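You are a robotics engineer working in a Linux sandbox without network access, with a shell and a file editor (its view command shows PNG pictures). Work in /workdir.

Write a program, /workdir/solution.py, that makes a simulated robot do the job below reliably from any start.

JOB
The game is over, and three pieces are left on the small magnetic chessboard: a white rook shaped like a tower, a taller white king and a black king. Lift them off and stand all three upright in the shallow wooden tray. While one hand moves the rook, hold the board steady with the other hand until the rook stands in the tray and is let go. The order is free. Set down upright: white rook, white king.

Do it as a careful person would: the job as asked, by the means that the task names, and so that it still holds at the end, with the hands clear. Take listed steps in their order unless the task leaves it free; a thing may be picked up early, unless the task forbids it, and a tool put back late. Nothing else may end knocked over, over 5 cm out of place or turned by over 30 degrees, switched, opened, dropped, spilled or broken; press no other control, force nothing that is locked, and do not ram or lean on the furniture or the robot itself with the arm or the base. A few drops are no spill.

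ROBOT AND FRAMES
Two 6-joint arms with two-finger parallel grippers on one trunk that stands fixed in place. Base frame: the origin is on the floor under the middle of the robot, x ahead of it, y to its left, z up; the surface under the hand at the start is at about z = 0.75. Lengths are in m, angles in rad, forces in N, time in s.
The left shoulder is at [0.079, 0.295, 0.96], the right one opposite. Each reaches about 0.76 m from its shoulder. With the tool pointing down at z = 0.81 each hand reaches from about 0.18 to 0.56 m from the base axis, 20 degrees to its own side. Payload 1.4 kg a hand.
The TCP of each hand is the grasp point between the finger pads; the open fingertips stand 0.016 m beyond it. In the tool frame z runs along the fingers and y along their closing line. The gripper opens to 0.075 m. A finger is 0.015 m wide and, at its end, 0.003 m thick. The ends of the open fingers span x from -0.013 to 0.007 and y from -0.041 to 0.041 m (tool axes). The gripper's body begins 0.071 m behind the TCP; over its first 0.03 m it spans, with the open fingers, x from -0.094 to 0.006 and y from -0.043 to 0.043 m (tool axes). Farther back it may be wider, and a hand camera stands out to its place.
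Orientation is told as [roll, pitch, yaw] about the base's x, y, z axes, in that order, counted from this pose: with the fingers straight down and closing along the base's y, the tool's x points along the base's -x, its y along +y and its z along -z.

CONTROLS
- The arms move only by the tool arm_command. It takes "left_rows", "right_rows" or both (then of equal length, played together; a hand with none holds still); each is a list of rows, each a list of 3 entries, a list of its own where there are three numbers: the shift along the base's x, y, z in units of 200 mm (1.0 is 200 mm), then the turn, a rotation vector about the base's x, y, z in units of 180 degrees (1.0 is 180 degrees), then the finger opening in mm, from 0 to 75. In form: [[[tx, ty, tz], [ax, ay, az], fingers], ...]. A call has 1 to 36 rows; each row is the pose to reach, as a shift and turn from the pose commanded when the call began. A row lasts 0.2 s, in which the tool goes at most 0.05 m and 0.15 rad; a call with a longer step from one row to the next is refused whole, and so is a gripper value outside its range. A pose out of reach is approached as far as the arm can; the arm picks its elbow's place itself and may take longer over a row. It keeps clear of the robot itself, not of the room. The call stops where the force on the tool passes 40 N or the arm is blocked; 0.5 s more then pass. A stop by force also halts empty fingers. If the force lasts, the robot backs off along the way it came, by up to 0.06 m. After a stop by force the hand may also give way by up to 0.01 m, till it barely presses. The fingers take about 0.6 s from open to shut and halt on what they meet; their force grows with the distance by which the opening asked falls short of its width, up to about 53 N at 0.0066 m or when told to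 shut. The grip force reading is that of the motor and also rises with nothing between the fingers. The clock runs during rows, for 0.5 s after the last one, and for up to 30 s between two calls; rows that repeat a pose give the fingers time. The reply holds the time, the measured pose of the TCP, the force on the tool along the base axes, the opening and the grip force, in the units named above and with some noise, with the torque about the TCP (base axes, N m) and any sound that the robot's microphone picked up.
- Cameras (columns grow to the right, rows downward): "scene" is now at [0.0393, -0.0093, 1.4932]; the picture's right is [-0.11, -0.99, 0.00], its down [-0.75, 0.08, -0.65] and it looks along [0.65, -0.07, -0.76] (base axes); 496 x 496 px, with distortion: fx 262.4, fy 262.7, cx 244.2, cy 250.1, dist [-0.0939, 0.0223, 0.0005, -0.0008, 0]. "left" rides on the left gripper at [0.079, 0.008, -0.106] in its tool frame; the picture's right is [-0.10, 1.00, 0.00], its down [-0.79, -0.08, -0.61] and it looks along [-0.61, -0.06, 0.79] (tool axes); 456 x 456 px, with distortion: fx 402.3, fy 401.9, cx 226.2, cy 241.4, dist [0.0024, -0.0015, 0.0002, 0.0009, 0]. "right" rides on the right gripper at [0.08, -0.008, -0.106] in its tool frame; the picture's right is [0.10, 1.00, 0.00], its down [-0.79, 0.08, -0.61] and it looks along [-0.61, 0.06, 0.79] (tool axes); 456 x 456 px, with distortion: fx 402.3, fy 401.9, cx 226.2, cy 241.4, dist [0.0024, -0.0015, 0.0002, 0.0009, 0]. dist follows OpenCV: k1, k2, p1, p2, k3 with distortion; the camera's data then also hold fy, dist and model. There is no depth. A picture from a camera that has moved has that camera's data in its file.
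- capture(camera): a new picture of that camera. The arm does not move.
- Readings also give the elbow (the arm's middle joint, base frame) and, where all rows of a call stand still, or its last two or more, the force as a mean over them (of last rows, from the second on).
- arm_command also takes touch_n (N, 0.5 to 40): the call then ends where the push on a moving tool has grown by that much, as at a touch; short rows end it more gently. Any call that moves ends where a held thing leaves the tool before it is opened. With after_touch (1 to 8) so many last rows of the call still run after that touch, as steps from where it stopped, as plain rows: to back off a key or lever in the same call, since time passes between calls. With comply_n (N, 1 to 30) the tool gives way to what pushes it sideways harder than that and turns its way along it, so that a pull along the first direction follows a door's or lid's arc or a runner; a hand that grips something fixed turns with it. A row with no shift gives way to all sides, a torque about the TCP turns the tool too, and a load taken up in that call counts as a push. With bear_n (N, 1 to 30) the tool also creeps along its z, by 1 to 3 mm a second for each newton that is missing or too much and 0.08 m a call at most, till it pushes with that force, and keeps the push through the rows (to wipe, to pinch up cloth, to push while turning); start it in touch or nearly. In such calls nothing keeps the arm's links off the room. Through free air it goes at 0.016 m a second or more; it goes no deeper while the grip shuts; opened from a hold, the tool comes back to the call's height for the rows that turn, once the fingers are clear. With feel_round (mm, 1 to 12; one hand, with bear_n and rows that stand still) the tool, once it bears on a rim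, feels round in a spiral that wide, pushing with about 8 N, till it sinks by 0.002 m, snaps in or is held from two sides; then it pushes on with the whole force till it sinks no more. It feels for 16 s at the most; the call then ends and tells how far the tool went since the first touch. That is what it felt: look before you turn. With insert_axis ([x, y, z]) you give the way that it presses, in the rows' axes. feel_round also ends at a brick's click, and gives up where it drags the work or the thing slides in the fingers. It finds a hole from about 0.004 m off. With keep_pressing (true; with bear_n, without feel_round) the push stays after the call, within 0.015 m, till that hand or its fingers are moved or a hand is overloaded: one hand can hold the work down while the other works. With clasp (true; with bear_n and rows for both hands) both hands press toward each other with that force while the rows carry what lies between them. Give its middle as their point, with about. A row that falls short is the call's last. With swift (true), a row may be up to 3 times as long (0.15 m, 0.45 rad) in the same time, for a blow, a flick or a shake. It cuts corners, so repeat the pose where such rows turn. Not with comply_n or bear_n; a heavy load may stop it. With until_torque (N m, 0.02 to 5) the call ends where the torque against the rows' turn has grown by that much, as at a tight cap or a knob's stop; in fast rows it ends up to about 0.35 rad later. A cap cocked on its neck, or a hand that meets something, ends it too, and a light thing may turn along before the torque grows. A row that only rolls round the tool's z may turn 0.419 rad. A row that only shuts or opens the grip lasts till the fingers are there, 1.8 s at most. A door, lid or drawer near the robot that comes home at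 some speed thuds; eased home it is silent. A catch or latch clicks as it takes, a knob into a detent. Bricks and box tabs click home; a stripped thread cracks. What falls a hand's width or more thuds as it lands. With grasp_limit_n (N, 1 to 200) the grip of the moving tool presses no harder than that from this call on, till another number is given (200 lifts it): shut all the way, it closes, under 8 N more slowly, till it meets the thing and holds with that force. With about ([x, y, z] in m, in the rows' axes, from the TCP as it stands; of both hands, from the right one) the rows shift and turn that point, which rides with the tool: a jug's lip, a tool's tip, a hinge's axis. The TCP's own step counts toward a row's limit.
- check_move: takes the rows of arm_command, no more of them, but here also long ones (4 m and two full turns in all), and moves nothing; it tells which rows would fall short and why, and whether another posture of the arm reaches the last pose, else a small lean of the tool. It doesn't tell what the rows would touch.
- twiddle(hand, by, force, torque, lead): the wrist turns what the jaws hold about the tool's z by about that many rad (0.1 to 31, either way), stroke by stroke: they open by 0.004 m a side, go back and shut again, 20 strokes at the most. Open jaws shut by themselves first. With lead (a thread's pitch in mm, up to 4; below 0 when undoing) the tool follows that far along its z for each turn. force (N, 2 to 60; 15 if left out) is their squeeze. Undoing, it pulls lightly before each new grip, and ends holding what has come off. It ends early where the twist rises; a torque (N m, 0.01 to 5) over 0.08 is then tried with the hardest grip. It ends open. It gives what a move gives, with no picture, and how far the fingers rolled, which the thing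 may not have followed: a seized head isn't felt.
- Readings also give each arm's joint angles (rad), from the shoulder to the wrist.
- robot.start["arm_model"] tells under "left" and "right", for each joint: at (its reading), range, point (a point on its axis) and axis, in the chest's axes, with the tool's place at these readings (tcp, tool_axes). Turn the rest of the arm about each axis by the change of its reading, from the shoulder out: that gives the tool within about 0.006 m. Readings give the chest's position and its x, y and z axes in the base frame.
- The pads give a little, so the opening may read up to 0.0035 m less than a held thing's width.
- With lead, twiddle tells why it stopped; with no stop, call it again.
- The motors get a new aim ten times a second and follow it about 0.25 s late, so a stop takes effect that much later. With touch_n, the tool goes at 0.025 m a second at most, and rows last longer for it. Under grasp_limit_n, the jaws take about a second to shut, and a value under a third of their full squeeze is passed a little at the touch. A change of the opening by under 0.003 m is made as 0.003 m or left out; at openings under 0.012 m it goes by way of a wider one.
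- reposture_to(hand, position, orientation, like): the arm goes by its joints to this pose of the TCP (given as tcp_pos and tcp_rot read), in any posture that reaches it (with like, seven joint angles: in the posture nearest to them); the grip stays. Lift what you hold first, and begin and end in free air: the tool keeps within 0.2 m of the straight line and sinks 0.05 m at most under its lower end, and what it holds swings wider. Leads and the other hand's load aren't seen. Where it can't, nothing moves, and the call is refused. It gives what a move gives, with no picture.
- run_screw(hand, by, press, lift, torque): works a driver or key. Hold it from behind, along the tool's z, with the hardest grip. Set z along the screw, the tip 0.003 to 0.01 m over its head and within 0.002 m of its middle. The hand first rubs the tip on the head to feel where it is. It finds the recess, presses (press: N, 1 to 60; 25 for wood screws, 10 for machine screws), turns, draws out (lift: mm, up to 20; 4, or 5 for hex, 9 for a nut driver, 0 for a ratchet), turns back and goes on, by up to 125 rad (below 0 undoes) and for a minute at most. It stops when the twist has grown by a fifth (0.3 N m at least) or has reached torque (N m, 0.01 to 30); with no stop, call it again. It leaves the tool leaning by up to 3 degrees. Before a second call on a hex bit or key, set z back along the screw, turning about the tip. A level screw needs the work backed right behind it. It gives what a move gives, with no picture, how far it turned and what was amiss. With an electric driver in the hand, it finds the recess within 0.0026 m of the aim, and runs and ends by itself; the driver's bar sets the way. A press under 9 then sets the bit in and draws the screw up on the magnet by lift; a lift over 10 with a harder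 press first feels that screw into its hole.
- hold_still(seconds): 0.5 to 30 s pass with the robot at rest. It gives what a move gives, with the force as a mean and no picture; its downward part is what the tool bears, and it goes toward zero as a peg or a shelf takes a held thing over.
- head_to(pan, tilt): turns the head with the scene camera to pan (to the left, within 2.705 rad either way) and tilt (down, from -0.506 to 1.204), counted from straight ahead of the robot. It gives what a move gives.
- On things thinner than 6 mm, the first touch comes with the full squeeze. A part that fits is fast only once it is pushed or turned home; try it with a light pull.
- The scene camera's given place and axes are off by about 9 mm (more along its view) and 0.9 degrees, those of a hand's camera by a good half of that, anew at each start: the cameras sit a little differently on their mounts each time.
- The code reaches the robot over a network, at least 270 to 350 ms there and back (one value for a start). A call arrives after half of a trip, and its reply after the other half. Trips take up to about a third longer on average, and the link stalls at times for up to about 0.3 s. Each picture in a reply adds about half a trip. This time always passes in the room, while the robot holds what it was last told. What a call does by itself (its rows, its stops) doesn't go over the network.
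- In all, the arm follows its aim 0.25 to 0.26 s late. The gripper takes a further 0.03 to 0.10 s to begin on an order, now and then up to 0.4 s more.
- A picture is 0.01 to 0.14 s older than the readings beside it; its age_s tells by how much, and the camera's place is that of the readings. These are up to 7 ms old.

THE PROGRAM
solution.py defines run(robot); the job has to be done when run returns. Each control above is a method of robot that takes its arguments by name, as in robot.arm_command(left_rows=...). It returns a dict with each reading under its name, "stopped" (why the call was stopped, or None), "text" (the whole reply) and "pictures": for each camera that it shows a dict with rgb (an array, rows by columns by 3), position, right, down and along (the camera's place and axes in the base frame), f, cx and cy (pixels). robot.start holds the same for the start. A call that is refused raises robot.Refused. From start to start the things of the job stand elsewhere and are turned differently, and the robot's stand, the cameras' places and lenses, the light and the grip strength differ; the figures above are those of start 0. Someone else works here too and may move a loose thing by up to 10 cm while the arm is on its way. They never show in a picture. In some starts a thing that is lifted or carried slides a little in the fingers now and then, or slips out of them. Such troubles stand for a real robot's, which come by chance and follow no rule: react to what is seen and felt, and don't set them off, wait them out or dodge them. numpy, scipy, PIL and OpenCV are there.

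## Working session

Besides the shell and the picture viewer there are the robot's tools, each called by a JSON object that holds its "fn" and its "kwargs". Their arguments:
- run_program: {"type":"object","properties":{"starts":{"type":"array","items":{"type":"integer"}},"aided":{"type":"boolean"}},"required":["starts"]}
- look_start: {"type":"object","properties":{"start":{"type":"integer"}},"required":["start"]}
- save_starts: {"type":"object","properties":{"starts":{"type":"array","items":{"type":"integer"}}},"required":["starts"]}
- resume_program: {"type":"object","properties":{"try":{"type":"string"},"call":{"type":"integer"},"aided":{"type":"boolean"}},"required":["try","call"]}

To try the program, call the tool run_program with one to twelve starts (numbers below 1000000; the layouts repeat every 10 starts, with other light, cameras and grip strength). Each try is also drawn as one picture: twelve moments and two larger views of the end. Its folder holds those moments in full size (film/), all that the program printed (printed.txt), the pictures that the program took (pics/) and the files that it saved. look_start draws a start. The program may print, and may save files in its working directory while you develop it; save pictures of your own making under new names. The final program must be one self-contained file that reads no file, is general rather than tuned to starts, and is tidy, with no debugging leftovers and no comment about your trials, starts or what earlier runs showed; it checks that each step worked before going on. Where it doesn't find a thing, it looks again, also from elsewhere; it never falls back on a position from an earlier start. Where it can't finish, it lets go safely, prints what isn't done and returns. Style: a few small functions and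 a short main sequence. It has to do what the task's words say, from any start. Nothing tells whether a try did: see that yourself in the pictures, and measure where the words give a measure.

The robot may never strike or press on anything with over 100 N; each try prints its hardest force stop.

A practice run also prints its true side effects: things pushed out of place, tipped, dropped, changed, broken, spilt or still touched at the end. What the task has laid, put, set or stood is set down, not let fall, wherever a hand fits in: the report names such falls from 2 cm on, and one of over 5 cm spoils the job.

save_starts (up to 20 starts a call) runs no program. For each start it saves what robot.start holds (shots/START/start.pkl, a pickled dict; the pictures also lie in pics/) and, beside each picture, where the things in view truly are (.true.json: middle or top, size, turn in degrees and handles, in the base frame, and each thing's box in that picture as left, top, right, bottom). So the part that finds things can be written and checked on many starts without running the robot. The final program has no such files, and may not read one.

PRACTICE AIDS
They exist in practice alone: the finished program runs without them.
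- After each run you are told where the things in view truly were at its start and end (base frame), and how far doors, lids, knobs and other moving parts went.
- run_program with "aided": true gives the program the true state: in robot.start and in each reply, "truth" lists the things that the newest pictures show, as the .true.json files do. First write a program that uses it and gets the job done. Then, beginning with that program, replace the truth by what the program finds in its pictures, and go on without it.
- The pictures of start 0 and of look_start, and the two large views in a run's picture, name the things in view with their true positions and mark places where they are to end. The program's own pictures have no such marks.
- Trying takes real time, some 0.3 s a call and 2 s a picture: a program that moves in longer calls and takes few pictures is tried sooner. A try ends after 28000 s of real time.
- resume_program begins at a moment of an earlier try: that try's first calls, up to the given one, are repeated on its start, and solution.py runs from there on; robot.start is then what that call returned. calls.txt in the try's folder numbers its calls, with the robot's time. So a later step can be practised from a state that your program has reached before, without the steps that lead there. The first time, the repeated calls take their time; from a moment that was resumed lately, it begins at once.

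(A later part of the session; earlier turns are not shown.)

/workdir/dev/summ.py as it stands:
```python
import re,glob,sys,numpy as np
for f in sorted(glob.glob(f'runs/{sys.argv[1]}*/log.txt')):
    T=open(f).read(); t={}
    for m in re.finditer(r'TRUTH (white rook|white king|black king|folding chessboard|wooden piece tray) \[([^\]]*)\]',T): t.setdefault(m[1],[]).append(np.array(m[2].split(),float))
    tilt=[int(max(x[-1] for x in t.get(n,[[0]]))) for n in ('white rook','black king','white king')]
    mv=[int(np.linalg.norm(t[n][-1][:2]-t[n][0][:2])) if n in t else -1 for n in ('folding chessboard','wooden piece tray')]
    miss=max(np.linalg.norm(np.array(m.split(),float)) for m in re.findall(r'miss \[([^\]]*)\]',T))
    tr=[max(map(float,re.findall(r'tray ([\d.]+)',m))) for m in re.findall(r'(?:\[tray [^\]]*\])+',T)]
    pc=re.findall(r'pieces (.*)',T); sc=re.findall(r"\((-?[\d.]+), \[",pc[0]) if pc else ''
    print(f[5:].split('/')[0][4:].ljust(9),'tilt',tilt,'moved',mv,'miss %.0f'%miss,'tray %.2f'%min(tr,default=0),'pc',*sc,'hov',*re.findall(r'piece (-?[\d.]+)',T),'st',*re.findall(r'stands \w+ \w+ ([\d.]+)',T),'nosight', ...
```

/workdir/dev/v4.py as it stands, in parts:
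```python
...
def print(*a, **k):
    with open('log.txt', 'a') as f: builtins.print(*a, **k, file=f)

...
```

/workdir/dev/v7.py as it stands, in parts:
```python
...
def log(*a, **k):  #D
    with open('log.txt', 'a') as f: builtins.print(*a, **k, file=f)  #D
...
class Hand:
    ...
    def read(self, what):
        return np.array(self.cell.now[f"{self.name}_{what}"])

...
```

{"fn": "run_program", "kwargs": {"starts": [100,119,105,106,130,109,127,116,104], "aided": true}}

```text
start 100: the program ran to its end; ended at 240 s after 101 calls; force stops 0; side effects: none; picture: runs/022_start100/film.png
truly, at the start (base frame, m): folding chessboard middle [0.566, 0.1, 0.755], turned -90.0 degrees; piece tray top [0.436, -0.004, 0.754], turned 105.0 degrees; white king middle [0.592, 0.077, 0.773], turned -90.0 degrees; wooden piece tray middle [0.436, -0.004, 0.757], turned 105.0 degrees; clock start and pause key middle [0.465, -0.302, 0.767], slid to -0.0 (shut 0.0, open 0.002); clock lever middle [0.508, -0.32, 0.8], turned to 3.5 degrees (shut -4.0, open 4.0); chess clock middle [0.495, -0.32, 0.773], turned -90.0 degrees; white serial lead middle [0.587, -0.178, 0.755]; far chessboard half middle [0.635, 0.1, 0.758], turned to -0.0 degrees (shut 180.0, open 0.0); beige serial lead middle [0.658, -0.134, 0.754]; grey serial plug middle [0.656, -0.098, 0.766], turned -47.0 degrees; carton lid middle [0.648, 0.424, 0.833], turned to -0.0 degrees (shut 0.0, open 150.0); yellow gender changer middle [0.687, -0.07, 0.766], turned -47.0 degrees; serial link tester middle [0.662, -0.299, 0.763], turned -90.0 degrees; white carton middle [0.648, 0.431, 0.791], turned -90.0 degrees; thin wire offcut middle [0.69, 0.014, 0.75]
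truly, at the end (base frame, m): white rook middle [0.428, 0.023, 0.763], turned -86.0 degrees; folding chessboard middle [0.569, 0.096, 0.755], turned -90.0 degrees; piece tray top [0.436, -0.004, 0.754], turned 105.0 degrees; black king middle [0.436, -0.007, 0.766], turned -83.0 degrees; white king middle [0.443, -0.031, 0.766], turned -114.0 degrees; clock start and pause key middle [0.465, -0.302, 0.767], slid to -0.0 (shut 0.0, open 0.002); clock plus one minute key middle [0.465, -0.326, 0.767], slid to -0.0 (shut 0.0, open 0.002); clock lever middle [0.508, -0.32, 0.8], turned to 3.5 degrees (shut -4.0, open 4.0); clock reset key middle [0.465, -0.35, 0.767], slid to -0.0 (shut 0.0, open 0.002); chess clock middle [0.495, -0.32, 0.773], turned -90.0 degrees; white serial lead middle [0.587, -0.178, 0.755]; carton lid middle [0.648, 0.424, 0.833], turned to -0.0 degrees (shut 0.0, open 150.0); tester ping key middle [0.647, -0.284, 0.777], slid to -0.0 (shut 0.0, open 0.002); wooden piece tray middle [0.436, -0.004, 0.757], turned 105.0 degrees; kitchen scale middle [0.555, -0.52, 0.759], turned -90.0 degrees; serial link tester middle [0.662, -0.299, 0.763], turned -90.0 degrees
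truly, parts that move: clock start and pause key slides from 0 (shut) to 2 (open) mm: -0 at the start, -0 to -0 on the way, -0 at the end; clock lever turns from -4 (shut) to 4 (open) degrees: 3.5 at the start, 3.5 to 3.5 on the way, 3.5 at the end; far chessboard half turns from 180 (shut) to 0 (open) degrees: -0 at the start, -0 to -0 on the way, 0 at the end; carton lid turns from 0 (shut) to 150 (open) degrees: -0 at the start, -0 to -0 on the way, -0 at the end; clock plus one minute key slides from 0 (shut) to 2 (open) mm: -0 at the start, -0 to -0 on the way, -0 at the end; clock reset key slides from 0 (shut) to 2 (open) mm: -0 at the start, -0 to -0 on the way, -0 at the end; tester ping key slides from 0 (shut) to 2 (open) mm: -0 at the start, -0 to -0 on the way, -0 at the end; tester clear key slides from 0 (shut) to 2 (open) mm: -0 at the start, -0 to -0 on the way, -0 at the end
INJECT tray white rook [-96.4 -26.6   0. ] -4.0
All three pieces stand in the tray.

start 119: the program ran to its end; ended at 253 s after 109 calls; force stops 0; side effects: none; picture: runs/022_start119/film.png
truly, at the start (base frame, m): white rook middle [0.596, -0.004, 0.77], turned -98.0 degrees; folding chessboard middle [0.616, 0.05, 0.755], turned -90.0 degrees; piece tray top [0.442, -0.038, 0.754], turned 128.0 degrees; black king middle [0.642, -0.004, 0.773], turned -90.0 degrees; white king middle [0.642, 0.027, 0.773], turned -90.0 degrees; wooden piece tray middle [0.442, -0.038, 0.757], turned 128.0 degrees; chess clock middle [0.545, -0.37, 0.773], turned -90.0 degrees; white serial lead middle [0.637, -0.228, 0.755]; grey serial plug middle [0.706, -0.148, 0.766], turned -47.0 degrees; beige serial lead middle [0.708, -0.184, 0.754]; far chessboard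 half middle [0.685, 0.05, 0.758], turned to -0.0 degrees (shut 180.0, open 0.0)
truly, at the end (base frame, m): white rook middle [0.423, -0.019, 0.763], turned -83.0 degrees; folding chessboard middle [0.621, 0.046, 0.755], turned -90.0 degrees; piece tray top [0.442, -0.038, 0.754], turned 128.0 degrees; black king middle [0.445, -0.039, 0.766], turned -81.0 degrees; white king middle [0.461, -0.061, 0.766], turned -118.0 degrees; clock start and pause key middle [0.515, -0.352, 0.767], slid to -0.0 (shut 0.0, open 0.002); clock plus one minute key middle [0.515, -0.376, 0.767], slid to -0.0 (shut 0.0, open 0.002); clock reset key middle [0.515, -0.4, 0.767], slid to -0.0 (shut 0.0, open 0.002); clock lever middle [0.558, -0.37, 0.8], turned to 3.5 degrees (shut -4.0, open 4.0); chess clock middle [0.545, -0.37, 0.773], turned -90.0 degrees; wooden piece tray middle [0.442, -0.038, 0.757], turned 128.0 degrees; white serial lead middle [0.637, -0.228, 0.755]; carton lid middle [0.699, 0.374, 0.833], turned to -0.0 degrees (shut 0.0, open 150.0); mug middle [0.56, 0.61, 0.797], turned 110.0 degrees; tester ping key middle [0.697, -0.334, 0.777], slid to -0.0 (shut 0.0, open 0.002); kitchen scale tare button middle [0.519, -0.625, 0.769], slid to -0.0 (shut 0.0, open 0.002)
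truly, parts that move: far chessboard half turns from 180 (shut) to 0 (open) degrees: -0 at the start, -0 to -0 on the way, -0 at the end; carton lid turns from 0 (shut) to 150 (open) degrees: -0 at the start, -0 to -0 on the way, -0 at the end; clock lever turns from -4 (shut) to 4 (open) degrees: 3.5 at the start, 3.5 to 3.5 on the way, 3.5 at the end; clock start and pause key slides from 0 (shut) to 2 (open) mm: -0 at the start, -0 to -0 on the way, -0 at the end; clock plus one minute key slides from 0 (shut) to 2 (open) mm: -0 at the start, -0 to -0 on the way, -0 at the end; clock reset key slides from 0 (shut) to 2 (open) mm: -0 at the start, -0 to -0 on the way, -0 at the end; tester ping key slides from 0 (shut) to 2 (open) mm: -0 at the start, -0 to -0 on the way, -0 at the end; tester clear key slides from 0 (shut) to 2 (open) mm: -0 at the start, -0 to -0 on the way, -0 at the end
INJECT tray white rook [-95.6 -29.3   0. ] -3.0
All three pieces stand in the tray.

start 105: the program ran to its end; ended at 245 s after 105 calls; force stops 0; side effects: none; picture: runs/022_start105/film.png
truly, at the start (base frame, m): folding chessboard middle [0.516, 0.05, 0.755], turned -90.0 degrees; piece tray top [0.337, -0.188, 0.754], turned -70.0 degrees; black king middle [0.542, -0.004, 0.773], turned -90.0 degrees; white king middle [0.542, 0.027, 0.773], turned -90.0 degrees; wooden piece tray middle [0.337, -0.188, 0.757], turned -70.0 degrees; far chessboard half middle [0.585, 0.05, 0.758], turned to -0.0 degrees (shut 180.0, open 0.0); clock start and pause key middle [0.415, -0.352, 0.767], slid to -0.0 (shut 0.0, open 0.002); clock lever middle [0.458, -0.37, 0.8], turned to 3.5 degrees (shut -4.0, open 4.0); clock plus one minute key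 middle [0.415, -0.376, 0.767], slid to -0.0 (shut 0.0, open 0.002); white serial lead middle [0.537, -0.228, 0.755]; chess clock middle [0.445, -0.37, 0.773], turned -90.0 degrees; thin wire offcut middle [0.64, -0.036, 0.75]; carton lid middle [0.599, 0.374, 0.833], turned to -0.0 degrees (shut 0.0, open 150.0); grey serial plug middle [0.606, -0.148, 0.766], turned -47.0 degrees; beige serial lead middle [0.608, -0.184, 0.754]; round power plug middle [0.679, -0.054, 0.814], turned -90.0 degrees
truly, at the end (base frame, m): white rook middle [0.324, -0.165, 0.763], turned -104.0 degrees; folding chessboard middle [0.518, 0.049, 0.755], turned -90.0 degrees; piece tray top [0.337, -0.188, 0.754], turned -70.0 degrees; black king middle [0.34, -0.187, 0.766], turned -96.0 degrees; white king middle [0.346, -0.216, 0.766], turned -98.0 degrees; clock start and pause key middle [0.415, -0.352, 0.767], slid to -0.0 (shut 0.0, open 0.002); clock lever middle [0.458, -0.37, 0.8], turned to 3.5 degrees (shut -4.0, open 4.0); clock plus one minute key middle [0.415, -0.376, 0.767], slid to -0.0 (shut 0.0, open 0.002); wooden piece tray middle [0.337, -0.188, 0.757], turned -70.0 degrees; clock reset key middle [0.415, -0.4, 0.767], slid to -0.0 (shut 0.0, open 0.002); chess clock middle [0.445, -0.37, 0.773], turned -90.0 degrees; white jack plug middle [0.515, -0.314, 0.754], turned 9.0 degrees; white serial lead middle [0.537, -0.228, 0.755]; carton lid middle [0.599, 0.374, 0.833], turned to -0.0 degrees (shut 0.0, open 150.0); tester ping key middle [0.597, -0.334, 0.777], slid to -0.0 (shut 0.0, open 0.002); white carton middle [0.599, 0.38, 0.791], turned -90.0 degrees
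truly, parts that move: far chessboard half turns from 180 (shut) to 0 (open) degrees: -0 at the start, -0 to -0 on the way, -0 at the end; clock start and pause key slides from 0 (shut) to 2 (open) mm: -0 at the start, -0 to -0 on the way, -0 at the end; clock lever turns from -4 (shut) to 4 (open) degrees: 3.5 at the start, 3.5 to 3.5 on the way, 3.5 at the end; clock plus one minute key slides from 0 (shut) to 2 (open) mm: -0 at the start, -0 to -0 on the way, -0 at the end; carton lid turns from 0 (shut) to 150 (open) degrees: -0 at the start, -0 to -0 on the way, -0 at the end; kitchen scale tare button slides from 0 (shut) to 2 (open) mm: -0 at the start, -0 to -0 on the way, -0 at the end; tester ping key slides from 0 (shut) to 2 (open) mm: -0 at the start, -0 to -0 on the way, -0 at the end; tester clear key slides from 0 (shut) to 2 (open) mm: -0 at the start, -0 to -0 on the way, -0 at the end
INJECT tray white king [-40.4  91.5   0. ] 13.0
All three pieces stand in the tray.

start 106: the program ran to its end; ended at 250 s after 105 calls; force stops 0; side effects: none; picture: runs/022_start106/film.png
truly, at the start (base frame, m): white rook middle [0.546, 0.046, 0.77], turned -98.0 degrees; folding chessboard middle [0.566, 0.1, 0.755], turned -90.0 degrees; piece tray top [0.349, -0.046, 0.754], turned -162.0 degrees; black king middle [0.592, 0.046, 0.773], turned -90.0 degrees; white king middle [0.592, 0.077, 0.773], turned -90.0 degrees; wooden piece tray middle [0.349, -0.046, 0.757], turned -162.0 degrees; clock start and pause key middle [0.465, -0.302, 0.767], slid to -0.0 (shut 0.0, open 0.002); clock lever middle [0.508, -0.32, 0.8], turned to 3.5 degrees (shut -4.0, open 4.0); clock plus one minute key middle [0.465, -0.326,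 0.767], slid to -0.0 (shut 0.0, open 0.002); chess clock middle [0.495, -0.32, 0.773], turned -90.0 degrees; white serial lead middle [0.587, -0.178, 0.755]; grey serial plug middle [0.656, -0.098, 0.766], turned -47.0 degrees; beige serial lead middle [0.658, -0.134, 0.754]; yellow gender changer middle [0.687, -0.07, 0.766], turned -47.0 degrees; far chessboard half middle [0.635, 0.1, 0.758], turned to -0.0 degrees (shut 180.0, open 0.0)
truly, at the end (base frame, m): white rook middle [0.372, -0.04, 0.763], turned -93.0 degrees; folding chessboard middle [0.569, 0.097, 0.755], turned -91.0 degrees; piece tray top [0.349, -0.046, 0.754], turned -161.0 degrees; black king middle [0.35, -0.046, 0.766], turned -80.0 degrees; white king middle [0.321, -0.052, 0.766], turned -121.0 degrees; clock start and pause key middle [0.465, -0.302, 0.767], slid to -0.0 (shut 0.0, open 0.002); clock plus one minute key middle [0.465, -0.326, 0.767], slid to -0.0 (shut 0.0, open 0.002); clock reset key middle [0.465, -0.35, 0.767], slid to -0.0 (shut 0.0, open 0.002); clock lever middle [0.508, -0.32, 0.8], turned to 3.5 degrees (shut -4.0, open 4.0); chess clock middle [0.495, -0.32, 0.773], turned -90.0 degrees; wooden piece tray middle [0.349, -0.046, 0.757], turned -161.0 degrees; white serial lead middle [0.587, -0.178, 0.755]; carton lid middle [0.648, 0.424, 0.833], turned to -0.0 degrees (shut 0.0, open 150.0); tester ping key middle [0.647, -0.284, 0.777], slid to -0.0 (shut 0.0, open 0.002); kitchen scale middle [0.555, -0.52, 0.759], turned -90.0 degrees; serial link tester middle [0.662, -0.299, 0.763], turned -90.0 degrees
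truly, parts that move: clock start and pause key slides from 0 (shut) to 2 (open) mm: -0 at the start, -0 to -0 on the way, -0 at the end; clock lever turns from -4 (shut) to 4 (open) degrees: 3.5 at the start, 3.5 to 3.5 on the way, 3.5 at the end; clock plus one minute key slides from 0 (shut) to 2 (open) mm: -0 at the start, -0 to -0 on the way, -0 at the end; far chessboard half turns from 180 (shut) to 0 (open) degrees: -0 at the start, -0 to -0 on the way, -0 at the end; carton lid turns from 0 (shut) to 150 (open) degrees: -0 at the start, -0 to -0 on the way, -0 at the end; clock reset key slides from 0 (shut) to 2 (open) mm: -0 at the start, -0 to -0 on the way, -0 at the end; tester ping key slides from 0 (shut) to 2 (open) mm: -0 at the start, -0 to -0 on the way, -0 at the end; tester clear key slides from 0 (shut) to 2 (open) mm: -0 at the start, -0 to -0 on the way, -0 at the end
INJECT board white king [-68.6 -13.9   0. ] -17.0
All three pieces stand in the tray.

start 130: the program ran to its end; ended at 285 s after 119 calls; force stops 0; side effects: none; picture: runs/022_start130/film.png
truly, at the start (base frame, m): folding chessboard middle [0.566, 0.1, 0.755], turned -90.0 degrees; piece tray top [0.436, -0.004, 0.754], turned 105.0 degrees; white king middle [0.592, 0.077, 0.773], turned -90.0 degrees; wooden piece tray middle [0.436, -0.004, 0.757], turned 105.0 degrees; clock start and pause key middle [0.465, -0.302, 0.767], slid to -0.0 (shut 0.0, open 0.002); clock lever middle [0.508, -0.32, 0.8], turned to 3.5 degrees (shut -4.0, open 4.0); clock plus one minute key middle [0.465, -0.326, 0.767], slid to -0.0 (shut 0.0, open 0.002); far chessboard half middle [0.635, 0.1, 0.758], turned to -0.0 degrees (shut 180.0, open 0.0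); chess clock middle [0.495, -0.32, 0.773], turned -90.0 degrees; clock reset key middle [0.465, -0.35, 0.767], slid to -0.0 (shut 0.0, open 0.002); white serial lead middle [0.587, -0.178, 0.755]; white jack plug middle [0.565, -0.264, 0.754], turned 9.0 degrees; carton lid middle [0.649, 0.424, 0.833], turned to -0.0 degrees (shut 0.0, open 150.0); beige serial lead middle [0.658, -0.134, 0.754]; thin wire offcut middle [0.69, 0.014, 0.75]; grey serial plug middle [0.656, -0.098, 0.766], turned -47.0 degrees
truly, at the end (base frame, m): white rook middle [0.429, 0.022, 0.763], turned -94.0 degrees; folding chessboard middle [0.569, 0.097, 0.755], turned -91.0 degrees; piece tray top [0.436, -0.004, 0.754], turned 105.0 degrees; black king middle [0.429, 0.004, 0.766], turned -122.0 degrees; white king middle [0.436, -0.024, 0.766], turned -108.0 degrees; clock start and pause key middle [0.465, -0.302, 0.767], slid to -0.0 (shut 0.0, open 0.002); clock plus one minute key middle [0.465, -0.326, 0.767], slid to -0.0 (shut 0.0, open 0.002); clock lever middle [0.508, -0.32, 0.8], turned to 3.5 degrees (shut -4.0, open 4.0); clock reset key middle [0.465, -0.35, 0.767], slid to -0.0 (shut 0.0, open 0.002); chess clock middle [0.495, -0.32, 0.773], turned -90.0 degrees; white serial lead middle [0.587, -0.178, 0.755]; carton lid middle [0.649, 0.424, 0.833], turned to -0.0 degrees (shut 0.0, open 150.0); tester ping key middle [0.647, -0.284, 0.777], slid to -0.0 (shut 0.0, open 0.002); wooden piece tray middle [0.436, -0.004, 0.757], turned 105.0 degrees; tester clear key middle [0.647, -0.326, 0.777], slid to -0.0 (shut 0.0, open 0.002); kitchen scale middle [0.555, -0.52, 0.759], turned -90.0 degrees
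truly, parts that move: clock start and pause key slides from 0 (shut) to 2 (open) mm: -0 at the start, -0 to -0 on the way, -0 at the end; clock lever turns from -4 (shut) to 4 (open) degrees: 3.5 at the start, 3.5 to 3.5 on the way, 3.5 at the end; clock plus one minute key slides from 0 (shut) to 2 (open) mm: -0 at the start, -0 to -0 on the way, -0 at the end; far chessboard half turns from 180 (shut) to 0 (open) degrees: -0 at the start, -0 to -0 on the way, -0 at the end; clock reset key slides from 0 (shut) to 2 (open) mm: -0 at the start, -0 to -0 on the way, -0 at the end; carton lid turns from 0 (shut) to 150 (open) degrees: -0 at the start, -0 to -0 on the way, -0 at the end; tester ping key slides from 0 (shut) to 2 (open) mm: -0 at the start, -0 to -0 on the way, -0 at the end; tester clear key slides from 0 (shut) to 2 (open) mm: -0 at the start, -0 to -0 on the way, -0 at the end
INJECT board black king [-67.6 -18.1   0. ] -3.0
white king: the right hand cannot reach there
All three pieces stand in the tray.

start 109: the program ran to its end; ended at 314 s after 130 calls; force stops 0; side effects: none; picture: runs/022_start109/film.png
truly, at the start (base frame, m): white rook middle [0.596, -0.004, 0.77], turned -98.0 degrees; folding chessboard middle [0.616, 0.05, 0.755], turned -90.0 degrees; piece tray top [0.442, -0.038, 0.754], turned 128.0 degrees; black king middle [0.642, -0.004, 0.773], turned -90.0 degrees; white king middle [0.642, 0.027, 0.773], turned -90.0 degrees; wooden piece tray middle [0.442, -0.038, 0.757], turned 128.0 degrees; clock start and pause key middle [0.515, -0.352, 0.767], slid to -0.0 (shut 0.0, open 0.002); clock lever middle [0.558, -0.37, 0.8], turned to 3.5 degrees (shut -4.0, open 4.0); chess clock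 middle [0.545, -0.37, 0.773], turned -90.0 degrees; white serial lead middle [0.637, -0.228, 0.755]; beige serial lead middle [0.708, -0.184, 0.754]; grey serial plug middle [0.706, -0.148, 0.766], turned -47.0 degrees; yellow gender changer middle [0.737, -0.12, 0.766], turned -47.0 degrees; far chessboard half middle [0.685, 0.05, 0.758], turned to -0.0 degrees (shut 180.0, open 0.0); serial link tester middle [0.712, -0.349, 0.763], turned -90.0 degrees
truly, at the end (base frame, m): white rook middle [0.459, -0.06, 0.763], turned -100.0 degrees; folding chessboard middle [0.622, 0.045, 0.755], turned -90.0 degrees; piece tray top [0.442, -0.038, 0.754], turned 128.0 degrees; black king middle [0.438, -0.04, 0.766], turned -80.0 degrees; white king middle [0.42, -0.013, 0.766], turned -108.0 degrees; clock start and pause key middle [0.515, -0.352, 0.767], slid to -0.0 (shut 0.0, open 0.002); clock plus one minute key middle [0.515, -0.376, 0.767], slid to -0.0 (shut 0.0, open 0.002); clock reset key middle [0.515, -0.4, 0.767], slid to -0.0 (shut 0.0, open 0.002); clock lever middle [0.558, -0.37, 0.8], turned to 3.5 degrees (shut -4.0, open 4.0); chess clock middle [0.545, -0.37, 0.773], turned -90.0 degrees; wooden piece tray middle [0.442, -0.038, 0.757], turned 128.0 degrees; white serial lead middle [0.637, -0.228, 0.755]; carton lid middle [0.699, 0.374, 0.833], turned to -0.0 degrees (shut 0.0, open 150.0); mug middle [0.56, 0.61, 0.797], turned 110.0 degrees; tester ping key middle [0.697, -0.334, 0.777], slid to -0.0 (shut 0.0, open 0.002); kitchen scale tare button middle [0.519, -0.625, 0.769], slid to -0.0 (shut 0.0, open 0.002)
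truly, parts that move: clock start and pause key slides from 0 (shut) to 2 (open) mm: -0 at the start, -0 to -0 on the way, -0 at the end; clock lever turns from -4 (shut) to 4 (open) degrees: 3.5 at the start, 3.5 to 3.5 on the way, 3.5 at the end; far chessboard half turns from 180 (shut) to 0 (open) degrees: -0 at the start, -0 to -0 on the way, -0 at the end; carton lid turns from 0 (shut) to 150 (open) degrees: -0 at the start, -0 to -0 on the way, -0 at the end; clock plus one minute key slides from 0 (shut) to 2 (open) mm: -0 at the start, -0 to -0 on the way, -0 at the end; clock reset key slides from 0 (shut) to 2 (open) mm: -0 at the start, -0 to -0 on the way, -0 at the end; tester ping key slides from 0 (shut) to 2 (open) mm: -0 at the start, -0 to -0 on the way, -0 at the end; tester clear key slides from 0 (shut) to 2 (open) mm: -0 at the start, -0 to -0 on the way, -0 at the end
INJECT hold [-66.5 -44.5   0. ] 4.0
white rook: the board is not where it was
All three pieces stand in the tray.

start 127: the program ran to its end; ended at 287 s after 121 calls; force stops 0; side effects: none; picture: runs/022_start127/film.png
truly, at the start (base frame, m): white rook middle [0.496, 0.096, 0.77], turned -98.0 degrees; folding chessboard middle [0.516, 0.15, 0.755], turned -90.0 degrees; piece tray top [0.326, -0.02, 0.754], turned -95.0 degrees; black king middle [0.542, 0.096, 0.773], turned -90.0 degrees; white king middle [0.542, 0.127, 0.773], turned -90.0 degrees; wooden piece tray middle [0.326, -0.02, 0.757], turned -95.0 degrees; clock start and pause key middle [0.415, -0.252, 0.767], slid to -0.0 (shut 0.0, open 0.002); clock lever middle [0.458, -0.27, 0.8], turned to 3.5 degrees (shut -4.0, open 4.0); white serial lead middle [0.537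, -0.128, 0.755]; chess clock middle [0.445, -0.27, 0.773], turned -90.0 degrees; beige serial lead middle [0.608, -0.084, 0.754]; grey serial plug middle [0.606, -0.048, 0.766], turned -47.0 degrees; yellow gender changer middle [0.637, -0.02, 0.766], turned -47.0 degrees; far chessboard half middle [0.585, 0.15, 0.758], turned to -0.0 degrees (shut 180.0, open 0.0); serial link tester middle [0.612, -0.249, 0.763], turned -90.0 degrees; thin wire offcut middle [0.64, 0.064, 0.75]
truly, at the end (base frame, m): white rook middle [0.32, -0.005, 0.763], turned -95.0 degrees; folding chessboard middle [0.52, 0.149, 0.755], turned -90.0 degrees; piece tray top [0.326, -0.02, 0.754], turned -95.0 degrees; black king middle [0.325, -0.021, 0.766], turned -132.0 degrees; white king middle [0.323, -0.049, 0.766], turned -140.0 degrees; clock lever middle [0.458, -0.27, 0.8], turned to 3.5 degrees (shut -4.0, open 4.0); clock reset key middle [0.415, -0.3, 0.767], slid to -0.0 (shut 0.0, open 0.002); clock plus one minute key middle [0.415, -0.276, 0.767], slid to -0.0 (shut 0.0, open 0.002); clock start and pause key middle [0.415, -0.252, 0.767], slid to -0.0 (shut 0.0, open 0.002); chess clock middle [0.445, -0.27, 0.773], turned -90.0 degrees; kitchen scale middle [0.505, -0.47, 0.759], turned -90.0 degrees; tester clear key middle [0.597, -0.276, 0.777], slid to -0.0 (shut 0.0, open 0.002); wooden piece tray middle [0.326, -0.02, 0.757], turned -95.0 degrees; tester ping key middle [0.597, -0.234, 0.777], slid to -0.0 (shut 0.0, open 0.002); white serial lead middle [0.537, -0.128, 0.755]; carton lid middle [0.599, 0.474, 0.833], turned to -0.0 degrees (shut 0.0, open 150.0)
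truly, parts that move: clock start and pause key slides from 0 (shut) to 2 (open) mm: -0 at the start, -0 to -0 on the way, -0 at the end; clock lever turns from -4 (shut) to 4 (open) degrees: 3.5 at the start, 3.5 to 3.5 on the way, 3.5 at the end; far chessboard half turns from 180 (shut) to 0 (open) degrees: -0 at the start, -0 to -0 on the way, -0 at the end; carton lid turns from 0 (shut) to 150 (open) degrees: -0 at the start, -0 to -0 on the way, -0 at the end; clock reset key slides from 0 (shut) to 2 (open) mm: -0 at the start, -0 to -0 on the way, -0 at the end; clock plus one minute key slides from 0 (shut) to 2 (open) mm: -0 at the start, -0 to -0 on the way, -0 at the end; tester clear key slides from 0 (shut) to 2 (open) mm: -0 at the start, -0 to -0 on the way, -0 at the end; tester ping key slides from 0 (shut) to 2 (open) mm: -0 at the start, -0 to -0 on the way, -0 at the end
INJECT hold [-79.7  -6.7   0. ] 14.0
white rook: the board is not where it was
All three pieces stand in the tray.

start 116: the program ran to its end; ended at 287 s after 117 calls; force stops 0; side effects: none; picture: runs/022_start116/film.png
truly, at the start (base frame, m): white rook middle [0.546, 0.046, 0.77], turned -98.0 degrees; folding chessboard middle [0.566, 0.1, 0.755], turned -90.0 degrees; piece tray top [0.349, -0.046, 0.754], turned -162.0 degrees; black king middle [0.592, 0.046, 0.773], turned -90.0 degrees; white king middle [0.592, 0.077, 0.773], turned -90.0 degrees; wooden piece tray middle [0.349, -0.046, 0.757], turned -162.0 degrees; clock lever middle [0.508, -0.32, 0.8], turned to 3.5 degrees (shut -4.0, open 4.0); white serial lead middle [0.587, -0.178, 0.755]; chess clock middle [0.495, -0.32, 0.773], turned -90.0 degrees; white jack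 plug middle [0.565, -0.264, 0.754], turned 9.0 degrees; grey serial plug middle [0.656, -0.098, 0.766], turned -47.0 degrees; beige serial lead middle [0.658, -0.134, 0.754]; yellow gender changer middle [0.687, -0.07, 0.766], turned -47.0 degrees; far chessboard half middle [0.635, 0.1, 0.758], turned to -0.0 degrees (shut 180.0, open 0.0); thin wire offcut middle [0.69, 0.014, 0.75]; beige serial plug middle [0.711, -0.042, 0.761], turned -90.0 degrees
truly, at the end (base frame, m): white rook middle [0.377, -0.037, 0.763], turned -93.0 degrees; folding chessboard middle [0.569, 0.097, 0.755], turned -90.0 degrees; piece tray top [0.349, -0.046, 0.754], turned -161.0 degrees; black king middle [0.348, -0.045, 0.766], turned -116.0 degrees; white king middle [0.319, -0.053, 0.766], turned -123.0 degrees; clock start and pause key middle [0.465, -0.302, 0.767], slid to -0.0 (shut 0.0, open 0.002); clock plus one minute key middle [0.465, -0.326, 0.767], slid to -0.0 (shut 0.0, open 0.002); clock lever middle [0.508, -0.32, 0.8], turned to 3.5 degrees (shut -4.0, open 4.0); clock reset key middle [0.465, -0.35, 0.767], slid to -0.0 (shut 0.0, open 0.002); chess clock middle [0.495, -0.32, 0.773], turned -90.0 degrees; wooden piece tray middle [0.349, -0.046, 0.757], turned -161.0 degrees; white serial lead middle [0.587, -0.178, 0.755]; carton lid middle [0.648, 0.424, 0.833], turned to -0.0 degrees (shut 0.0, open 150.0); tester ping key middle [0.647, -0.284, 0.777], slid to -0.0 (shut 0.0, open 0.002); kitchen scale middle [0.555, -0.52, 0.759], turned -90.0 degrees; serial link tester middle [0.662, -0.299, 0.763], turned -90.0 degrees
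truly, parts that move: clock lever turns from -4 (shut) to 4 (open) degrees: 3.5 at the start, 3.5 to 3.5 on the way, 3.5 at the end; far chessboard half turns from 180 (shut) to 0 (open) degrees: -0 at the start, -0 to -0 on the way, -0 at the end; carton lid turns from 0 (shut) to 150 (open) degrees: -0 at the start, -0 to -0 on the way, -0 at the end; clock start and pause key slides from 0 (shut) to 2 (open) mm: -0 at the start, -0 to -0 on the way, -0 at the end; clock plus one minute key slides from 0 (shut) to 2 (open) mm: -0 at the start, -0 to -0 on the way, -0 at the end; clock reset key slides from 0 (shut) to 2 (open) mm: -0 at the start, -0 to -0 on the way, -0 at the end; tester ping key slides from 0 (shut) to 2 (open) mm: -0 at the start, -0 to -0 on the way, -0 at the end; tester clear key slides from 0 (shut) to 2 (open) mm: -0 at the start, -0 to -0 on the way, -0 at the end
INJECT piece white king
white king: the white king is not where it was
All three pieces stand in the tray.

start 104: the program ran to its end; ended at 280 s after 117 calls; force stops 0; side effects: none; picture: runs/022_start104/film.png
truly, at the start (base frame, m): white rook middle [0.496, -0.004, 0.77], turned -98.0 degrees; folding chessboard middle [0.516, 0.05, 0.755], turned -90.0 degrees; piece tray top [0.423, -0.241, 0.754], turned -13.0 degrees; white king middle [0.542, 0.027, 0.773], turned -90.0 degrees; wooden piece tray middle [0.423, -0.241, 0.757], turned -13.0 degrees; far chessboard half middle [0.585, 0.05, 0.758], turned to -0.0 degrees (shut 180.0, open 0.0); clock start and pause key middle [0.415, -0.352, 0.767], slid to -0.0 (shut 0.0, open 0.002); clock lever middle [0.458, -0.37, 0.8], turned to 3.5 degrees (shut -4.0, open 4.0); clock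 plus one minute key middle [0.415, -0.376, 0.767], slid to -0.0 (shut 0.0, open 0.002); chess clock middle [0.445, -0.37, 0.773], turned -90.0 degrees; carton lid middle [0.599, 0.374, 0.833], turned to -0.0 degrees (shut 0.0, open 150.0); clock reset key middle [0.415, -0.4, 0.767], slid to -0.0 (shut 0.0, open 0.002); white serial lead middle [0.537, -0.228, 0.755]; white carton middle [0.599, 0.38, 0.791], turned -90.0 degrees; thin wire offcut middle [0.64, -0.036, 0.75]; beige serial lead middle [0.608, -0.184, 0.754]
truly, at the end (base frame, m): white rook middle [0.451, -0.247, 0.763], turned -123.0 degrees; folding chessboard middle [0.52, 0.048, 0.755], turned -91.0 degrees; piece tray top [0.423, -0.241, 0.754], turned -13.0 degrees; black king middle [0.425, -0.242, 0.766], turned -103.0 degrees; white king middle [0.394, -0.238, 0.766], turned -110.0 degrees; clock start and pause key middle [0.415, -0.352, 0.767], slid to -0.0 (shut 0.0, open 0.002); clock lever middle [0.458, -0.37, 0.8], turned to 3.5 degrees (shut -4.0, open 4.0); clock plus one minute key middle [0.415, -0.376, 0.767], slid to -0.0 (shut 0.0, open 0.002); clock reset key middle [0.415, -0.4, 0.767], slid to -0.0 (shut 0.0, open 0.002); wooden piece tray middle [0.423, -0.241, 0.757], turned -13.0 degrees; chess clock middle [0.445, -0.37, 0.773], turned -90.0 degrees; white jack plug middle [0.515, -0.314, 0.754], turned 9.0 degrees; white serial lead middle [0.537, -0.228, 0.755]; carton lid middle [0.599, 0.374, 0.833], turned to -0.0 degrees (shut 0.0, open 150.0); tester ping key middle [0.597, -0.334, 0.777], slid to -0.0 (shut 0.0, open 0.002); tester clear key middle [0.597, -0.376, 0.777], slid to -0.0 (shut 0.0, open 0.002)
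truly, parts that move: far chessboard half turns from 180 (shut) to 0 (open) degrees: -0 at the start, -0 to -0 on the way, -0 at the end; clock start and pause key slides from 0 (shut) to 2 (open) mm: -0 at the start, -0 to -0 on the way, -0 at the end; clock lever turns from -4 (shut) to 4 (open) degrees: 3.5 at the start, 3.5 to 3.5 on the way, 3.5 at the end; clock plus one minute key slides from 0 (shut) to 2 (open) mm: -0 at the start, -0 to -0 on the way, -0 at the end; carton lid turns from 0 (shut) to 150 (open) degrees: -0 at the start, -0 to -0 on the way, -0 at the end; clock reset key slides from 0 (shut) to 2 (open) mm: -0 at the start, -0 to -0 on the way, -0 at the end; tester ping key slides from 0 (shut) to 2 (open) mm: -0 at the start, -0 to -0 on the way, -0 at the end; tester clear key slides from 0 (shut) to 2 (open) mm: -0 at the start, -0 to -0 on the way, -0 at the end
INJECT piece black king
black king: the fingers missed the black king
All three pieces stand in the tray.
```

```bash
cd /workdir && python dev/summ.py 022; awk '/PICK white rook/,/PICK black king/' runs/022_start127/log.txt | cut -c1-190; echo ------; awk '/PICK black king/,/TROUBLE/' runs/022_start130/log.txt | cut -c1-190
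```

```text
start100  tilt [1, 1, 1] moved [5, 0] miss 6 tray 0.67 pc 1.01 0.22 1.07 hov 1.05 0.05 1.12 st 0.91 1.0 0.85 0.88 1.0 0.83 nosight 0 npress 5
start104  tilt [2, 1, 1] moved [4, 0] miss 5 tray 0.69 pc 1.0 0.26 0.44 hov 1.04 -0.17 0.08 0.97 st 0.66 1.0 0.57 0.9 1.0 0.88 nosight 0 npress 4 black king the fingers missed the black king
start105  tilt [1, 1, 1] moved [2, 0] miss 6 tray 0.59 pc 1.04 0.26 0.43 hov 1.05 0.12 1.1 st 0.71 0.96 0.67 0.0 0.0 0.0 0.77 0.98 0.72 nosight 0 npress 5
start106  tilt [1, 1, 0] moved [4, 0] miss 5 tray 0.81 pc 1.01 0.3 0.88 hov 1.03 0.36 1.1 st 0.77 1.0 0.79 0.88 1.0 0.78 nosight 0 npress 6
start109  tilt [1, 1, 1] moved [7, 0] miss 6 tray 0.78 pc 1.08 0.29 0.35 hov 1.07 0.28 1.01 st 0.95 0.98 0.73 0.85 1.0 0.79 nosight 2 npress 6 white rook the board is not where it was
start116  tilt [1, 1, 1] moved [4, 0] miss 4 tray 0.76 pc 0.99 0.18 1.09 hov 1.08 0.32 -0.41 1.11 st 0.95 1.0 0.84 0.86 1.0 0.86 nosight 0 npress 4 white king the white king is not where it was
start119  tilt [2, 1, 1] moved [6, 0] miss 6 tray 0.64 pc 1.08 0.27 0.69 hov 1.06 0.27 1.1 st 0.92 0.95 0.74 0.93 1.0 0.54 nosight 0 npress 5
start127  tilt [1, 1, 1] moved [4, 0] miss 6 tray 0.70 pc 1.09 0.31 0.56 hov 1.05 0.33 1.11 st 0.62 0.93 0.83 0.89 0.79 0.82 nosight 2 npress 5 white rook the board is not where it was
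start130  tilt [1, 2, 1] moved [4, 0] miss 4 tray 0.72 pc 1.01 0.16 1.09 hov 1.06 0.33 1.11 st 0.67 0.93 0.93 0.95 0.98 0.85 nosight 0 npress 7 white king the right hand cannot reach there
PICK white rook right 31.0
  t=104.7 right move [ 159.2  365.7 -137. ] miss [-1.  -0.6  0.7] F [-0.3, -0.8, -0.9] op 0.0211
[fit 0.81]   sight right board dz -0.0 [ 0.1 -0.3] moved [-1.  -1.1] -0.3 crept 0.5
  t=108.6 right move [ 27.4  25.5 -19.2] miss [-1.2 -1.  -1.5] F [-0.6, 0.5, 0.6] op 0.0211
[fit 0.80]   sight right board dz 0.0 [-0.  -0.1] moved [ 1.6 -0.5] 0.0 crept 0.6
   piece 1.05 [0.6 0.6 0. ]
  t=112.3 right move [  0.4  -1.5 -31.6] miss [2.7 0.7 5. ] F [-8.7, -7.4, 0.1] op 0.0211
  t=114.4 right move [2.7 0.7 5. ] miss [-1.3 -0.4  2.1] F [6.9, 5.5, -1.0] op 0.0211
  right grip 0 0.006 25.0 [-1.4 -2.5 -0.7]
  t=120.6 right move [ 0.  0. 30.] miss [ 0.3  1.2 -1. ] F [-1.8, -1.3, -0.1] op 0.006
   TRUTH white rook [496.  94. 801. -98.   1.]
   gap 208.8
PLACE white rook [28.  0.  0.]
  t=127.6 right move [-191.3 -148.1   -4. ] miss [-0.9  1.4 -0.6] F [-1.2, 0.2, 0.0] op 0.006
   TRUTH white rook [307. -57. 800. -92.   1.]
[tray 0.77 11][tray 0.77 11]   sight right tray dz 1.0 [0. 0.] moved [-10.   4.] 1.0 crept 0.8
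  t=132.9 right move [17.7 62.8 -1.6] miss [-1.7 -1.2  0.6] F [2.3, 2.3, 0.3] op 0.006
   TRUTH white rook [327.   7. 797. -92.   1.]
[tray 0.71 4][tray 0.71 4]   sight right tray dz -3.0 [0. 0.] moved [-1.4 -3. ] -3.0 crept 1.0
  t=136.7 right move [-2.  -4.1  3.6] miss [ 0.8  0.5 -0.2] F [-0.4, -2.5, 0.5] op 0.006
   TRUTH white rook [324.   2. 801. -95.   1.]
[tray 0.70 3][tray 0.70 3]   sight right tray dz -1.0 [0. 0.] moved [-1.  -2.6] -0.0 crept 0.6
  t=140.8 right move [ -0.2  -2.2 -21.2] miss [0.5 0.4 0.6] F [-1.0, -2.0, -0.7] op 0.006
  t=143.5 right move [  0.5   0.4 -11.4] miss [0.4 0.4 0.7] F [0.4, 2.7, -1.1] op 0.006
   TRUTH white rook [323.   0. 767. -95.   1.]
   TRUTH folding chessboard [520. 149. 755. -90.   0.]
  press 4 moved [-4.1 -5.2 -3.9] [0.44, 0.45, 2.12]
  press 4 moved [-0.5 -0.3 -0.5] [-1.76, -1.25, 3.17]
   TRUTH white rook [319.  -5. 763. -95.   1.]
  press 0 moved [0.3 0.8 0.6] [-0.43, -0.55, -0.45]
  right grip 18 0.018 0.0 [ 0.1 -0.1  0. ]
  t=156.4 right move [ 0.  0. 35.] miss [-0.  -0.2 -2. ] F [2.0, -0.1, 0.0] op 0.018
   TRUTH white king [546. 125. 773. -90.   0.]
[tray 0.72 7][tray 0.72 8]   sight right tray dz 4.0 [0. 0.] moved [4.4 5.8] 2.0 crept 0.5
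   stands white rook 0.62 [16.  6.  0.]
[fit 0.81]   sight left board dz -0.0 [0.1 0. ] moved [ 1.7 -1.1] -0.2 crept 0.4
   tip on board [-39.7  55.4   1.4] [-1.2  0.5  6.9]
  press 0 moved [ 1.1 -0.   1.5] [1.05, -0.27, -0.92]
  t=164.0 left move [ 0.  0. 30.] miss [ 2.7  0.5 -0.4] F [-4.1, 1.0, 0.3] op 0.0
  t=169.0 left move [-208.3   94.7  161.9] miss [ 1.8  0.5 -1.3] F [-1.6, -0.2, -0.1] op 0.0
   gap 7.7
   gap 10.0
  t=174.3 right move [  -8.2 -292.   158.6] miss [-1.  -2.3  0.4] F [5.0, 0.0, 1.4] op 0.018
PICK black king left 30.0
------
PICK black king left 34.0
  t=122.1 left move [ 183.8 -245.6 -134.8] miss [ 0.9 -1.1  0.8] F [1.7, -1.1, -1.1] op 0.0211
   TRUTH folding chessboard [570.  98. 755. -91.   0.]
[fit 0.00][fit 0.59][recount] 2 0[fit 0.84]   sight left board dz -1.4 [1.2 0.6] moved [67.3 17.5] 2.7 crept 0.7
  t=127.5 left move [105.9  -3.1 -17.8] miss [0.9 0.5 2.5] F [0.2, -0.9, -1.1] op 0.0211
[fit 0.81]   sight left board dz -0.6 [0.1 0.2] moved [0.7 1.5] 0.2 crept 0.5
   piece 0.33 [0.6 0.  0. ]
  t=130.9 left move [  1.8   2.  -26.9] miss [ 2.8 -0.2 -0.4] F [-4.4, 1.2, -1.9] op 0.0211
  left grip 0 0.0035 18.4 [ 0.2 -0.3  0.1]
  t=136.8 left move [ 0.  0. 30.] miss [0.7 1.1 1.6] F [5.5, -2.6, -0.7] op 0.0038
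   TRUTH black king [595.  43. 801. -91.   0.]
   gap 4.9
   gap 8.0
PLACE black king [-0.  0.  0.]
  t=142.4 left move [-181.8  -13.4   -1.4] miss [-0.9 -0.9 -0.8] F [1.6, -0.1, -1.4] op 0.0038
   TRUTH black king [ 413.   30.  800. -121.    1.]
[tray 0.74 6][tray 0.75 6]   sight left tray dz -5.0 [0. 0.] moved [-1.4  3.6] 0.0 crept 0.6
  t=146.8 left move [ 20.3 -30.3   4.2] miss [-1.5  0.2 -0.1] F [2.6, -1.7, -1.2] op 0.0038
   TRUTH black king [ 434.   -1.  803. -121.    1.]
[tray 0.74 1][tray 0.74 1]   sight left tray dz -1.0 [0. 0.] moved [0.6 0.4] -0.0 crept 0.7
  t=150.9 left move [ -1.    0.6 -21.1] miss [ 1.1 -0.1  0.7] F [-0.3, 0.5, -0.9] op 0.0038
  t=153.6 left move [  1.   -0.1 -11.3] miss [ 2.3 -0.5  1. ] F [-4.5, 3.2, 0.1] op 0.0038
   TRUTH black king [ 432.    0.  769. -122.    2.]
  press 4 moved [-2.8  3.3 -3.8] [-0.92, 0.79, 2.36]
  press 4 moved [ 0.6  0.8 -0.1] [0.97, -0.94, 3.4]
   TRUTH black king [ 429.    3.  766. -122.    2.]
  press 0 moved [ 0.4 -0.3  0.7] [-1.95, 0.91, -1.42]
  left grip 18 0.0178 0.0 [0.2 0.1 0.1]
  t=166.4 left move [ 0.  0. 35.] miss [-2.7  0.9 -2.7] F [-0.4, -0.8, -0.8] op 0.0178
   TRUTH black king [ 429.    4.  766. -122.    0.]
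[tray 0.75 2][tray 0.75 2]   sight left tray dz 1.0 [0. 0.] moved [1.1 1.1] 0.0 crept 0.9
   stands black king 0.93 [-7.8 -4.8  0. ]
   gap 104.9
   gap 44.5
  t=172.7 left move [-120.1  288.1  154.5] miss [2.7 0.8 1. ] F [-1.6, 0.3, -1.3] op 0.0178
PICK white king right 30.0
  t=178.0 right move [ 174.7  344.2 -130.6] miss [-1.1  0.7 -0.1] F [-1.8, -2.4, -1.3] op 0.0211
[fit 0.00][fit 0.44][recount] 3 1[fit 0.96]   sight right board dz 1.2 [-0. -0.] moved [66.8 16. ] 2.9 crept 0.4
TROUBLE white king the right hand cannot reach there
```

```bash
cd /workdir && cat > dev/t48.py <<'EOF'
import re,glob,numpy as np,sys
rows=[]
for f in sorted(sum((glob.glob(f'runs/{p}*/log.txt') for p in sys.argv[1:]),[])):
    T=open(f).read()
    tr=re.findall(r'TRUTH wooden piece tray \[([^\]]*)\]',T)
    for m in re.finditer(r'PLACE (\w+ \w+) \[([^\]]*)\](.*?)grip 18(.*?)stands',T,re.S):
        name,spot,body=m[1],np.array(m[2].split(),float),m[3]
        pr=np.array([x.split() for x in re.findall(r'press 4 moved \[([^\]]*)\]',body)],float).sum(0)
        err=[np.nan]*2; z=np.nan
        if tr:
            t=np.array(tr[-1].split(),float); a=np.radians(t[3])
            p=np.array(re.findall(r'TRUTH '+name+r' \[([^\]]*)\]',T)[-1].split(),float)
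            d=p[:2]-t[:2]; loc=np.array([d@[np.cos(a),np.sin(a)],d@[-np.sin(a),np.cos(a)]])
            err=[abs(loc[0])-abs(spot[0]),loc[1]]
        rows.append([*pr,np.hypot(*pr[:2]),*err])
        if np.hypot(*pr[:2])>5 or np.hypot(*err)>8: print(f[5:18],name,spot[0],pr.round(1),np.round(err))
R=np.array(rows); print(len(R)); print(np.nanpercentile(R,[0,5,25,50,75,95,100],axis=0).round(1))
EOF
python dev/t48.py 017 020 022
```

```text
017_start47/l white king -28.0 [-1.2  3.  -2.8] [-8. -4.]
022_start127/ white rook 28.0 [-4.6 -5.5 -4.4] [-14.  -8.]
022_start130/ black king -0.0 [-2.2  4.1 -3.9] [10.  5.]
022_start130/ white king 28.0 [-2.3  2.7 -5. ] [-9.  5.]
96
[[ -4.6  -5.5  -5.4   0.1 -13.7  -8.3]
 [ -2.6  -1.2  -3.8   0.2  -5.6  -4.3]
 [ -1.5  -0.6  -2.    0.5  -0.7  -1.1]
 [ -0.6   0.   -1.2   1.    0.8  -0.4]
 [ -0.2   0.4  -0.8   1.8   1.8   1.2]
 [  0.2   1.7  -0.5   3.6   3.7   3.2]
 [  0.5   4.1  -0.3   7.2   9.5   5.2]]
```

```bash
cd /workdir && tail -22 runs/022_start105/log.txt | cut -c1-170; grep -h "^\[tray" runs/022_start{100,119}/log.txt | cut -c1-120 | head -24
```

```text
  t=205.3 right move [  0.6   0.8 -11.6] miss [ 0.9  0.1 -0.1] F [0.0, -0.3, -1.5] op 0.0035
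   TRUTH white king [ 348. -215.  767.  -98.    0.]
  press 4 moved [-2.2 -0.1 -1.2] [1.83, -0.09, 0.94]
  press 0 moved [0.2 0.5 0.4] [1.9, -0.47, -2.69]
  right grip 18 0.0176 0.1 [-0.1  0.4  0.1]
  t=215.9 right move [ 0.  0. 35.] miss [-3.1 -0.2 -3.4] F [-0.8, 0.2, 2.2] op 0.0176
   TRUTH white king [ 346. -216.  766.  -98.    0.]
[tray 0.85 0][tray 0.85 0]   sight right tray dz 0.0 [0. 0.] moved [ 0. -0.] 0.0 crept 0.5
   stands white king 0.67 [28.6 -1.2  0. ]
  t=222.3 right move [-40.3 -85.9 152.9] miss [ 0.3 -1.2  0.4] F [1.5, 0.0, 0.6] op 0.0176
  t=227.5 left move [ -38.8 -368.3 -136.7] miss [ 2.8  0.2 -0.5] F [0.6, 0.8, -0.1] op 0.0
[tray 0.15 11][tray 0.59 105]   sight left tray dz -4.0 [0. 0.] moved [ 35.4 -98.4] -13.0 crept 0.7
   stands white rook 0.0 [-39.4 -15.6   0. ]
   stands black king 0.0 [-12.  -10.2   0. ]
   stands white king 0.0 [ 16.6 -13.2   0. ]
  t=234.2 left move [ 44.3 369.2 139.6] miss [0.5 0.5 0.1] F [0.1, 0.8, -0.4] op 0.0
  t=239.1 right move [   4.7  107.3 -142.3] miss [2.4 0.7 2.2] F [0.1, -0.3, -1.3] op 0.0176
[tray 0.87 4][tray 0.87 4]   sight right tray dz 1.0 [-0.  0.] moved [-0.5  4.1] -1.0 crept 0.4
   stands white rook 0.77 [-26.8  -3.6   0. ]
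   stands black king 0.98 [-0.  3.  0.]
   stands white king 0.72 [29.8 -0.   0. ]
  t=245.3 right move [  -2.5 -107.7  143.8] miss [ 0.8 -2.3  0.3] F [-3.9, -0.9, -4.0] op 0.0176
[tray 0.08 18][tray 0.68 97]   sight right tray dz 0.0 [0. 0.] moved [94.  24.3] 6.0 crept 0.3
[tray 0.74 3][tray 0.74 2]   sight right tray dz -1.0 [ 0. -0.] moved [ 1.2 -0.2] 1.0 crept 0.5
[tray 0.77 2][tray 0.77 2]   sight right tray dz -1.0 [0. 0.] moved [ 0.5 -1.4] -1.0 crept 0.8
[tray 0.85 2][tray 0.85 2]   sight right tray dz 0.0 [0. 0.] moved [-1.5  1.6] 0.0 crept 0.4
[tray 0.86 3][tray 0.86 2]   sight right tray dz 1.0 [0. 0.] moved [2.  1.3] -1.0 crept 0.8
[tray 0.86 2][tray 0.86 2]   sight right tray dz 0.0 [ 0. -0.] moved [-0.5  1.9] 0.0 crept 0.4
[tray 0.12 16][tray 0.67 97]   sight left tray dz -3.0 [0. 0.] moved [92.  30.4] 7.0 crept 0.7
[tray 0.71 4][tray 0.70 4]   sight left tray dz 0.0 [0. 0.] moved [ 3.8 -2. ] -2.0 crept 0.5
[tray 0.72 1][tray 0.72 2]   sight left tray dz 0.0 [0. 0.] moved [-1.  -0.3] 2.0 crept 1.2
[tray 0.84 1][tray 0.84 1]   sight left tray dz 1.0 [0. 0.] moved [-0.4 -0. ] -1.0 crept 0.4
[tray 0.04 17][tray 0.66 94]   sight right tray dz -1.0 [0. 0.] moved [91.3 23.8] -1.0 crept 0.7
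[tray 0.83 11][tray 0.83 10]   sight right tray dz 2.0 [0. 0.] moved [8.9 4.8] 2.0 crept 0.9
[tray 0.82 1][tray 0.81 1]   sight right tray dz 0.0 [ 0. -0.] moved [-0.6  0.8] -1.0 crept 1.0
[tray 0.83 2][tray 0.83 2]   sight right tray dz 1.0 [0. 0.] moved [0.6 1.6] -0.0 crept 0.7
[tray 0.88 2][tray 0.88 2]   sight right tray dz 2.0 [0. 0.] moved [ 0.  -1.4] -0.0 crept 0.9
[tray 0.87 1][tray 0.87 1]   sight right tray dz 0.0 [0. 0.] moved [ 1.4 -0.2] 1.0 crept 0.9
[tray 0.87 2][tray 0.87 2]   sight right tray dz 0.0 [0. 0.] moved [-1.2  1.6] -0.0 crept 0.8
[tray 0.06 17][tray 0.64 100]   sight left tray dz -1.0 [0. 0.] moved [94.3 34.2] 0.0 crept 1.6
[tray 0.75 9][tray 0.75 9]   sight left tray dz 0.0 [ 0. -0.] moved [ 8. -4.] 1.0 crept 0.4
[tray 0.73 0][tray 0.73 0]   sight left tray dz 0.0 [0. 0.] moved [-0.  0.] -1.0 crept 0.5
[tray 0.73 2][tray 0.73 2]   sight left tray dz 1.0 [0. 0.] moved [-1.3 -0.3] 0.0 crept 0.9
[tray 0.81 6][tray 0.80 6]   sight left tray dz -4.0 [0. 0.] moved [-3.3  2.9] -0.0 crept 0.5
```

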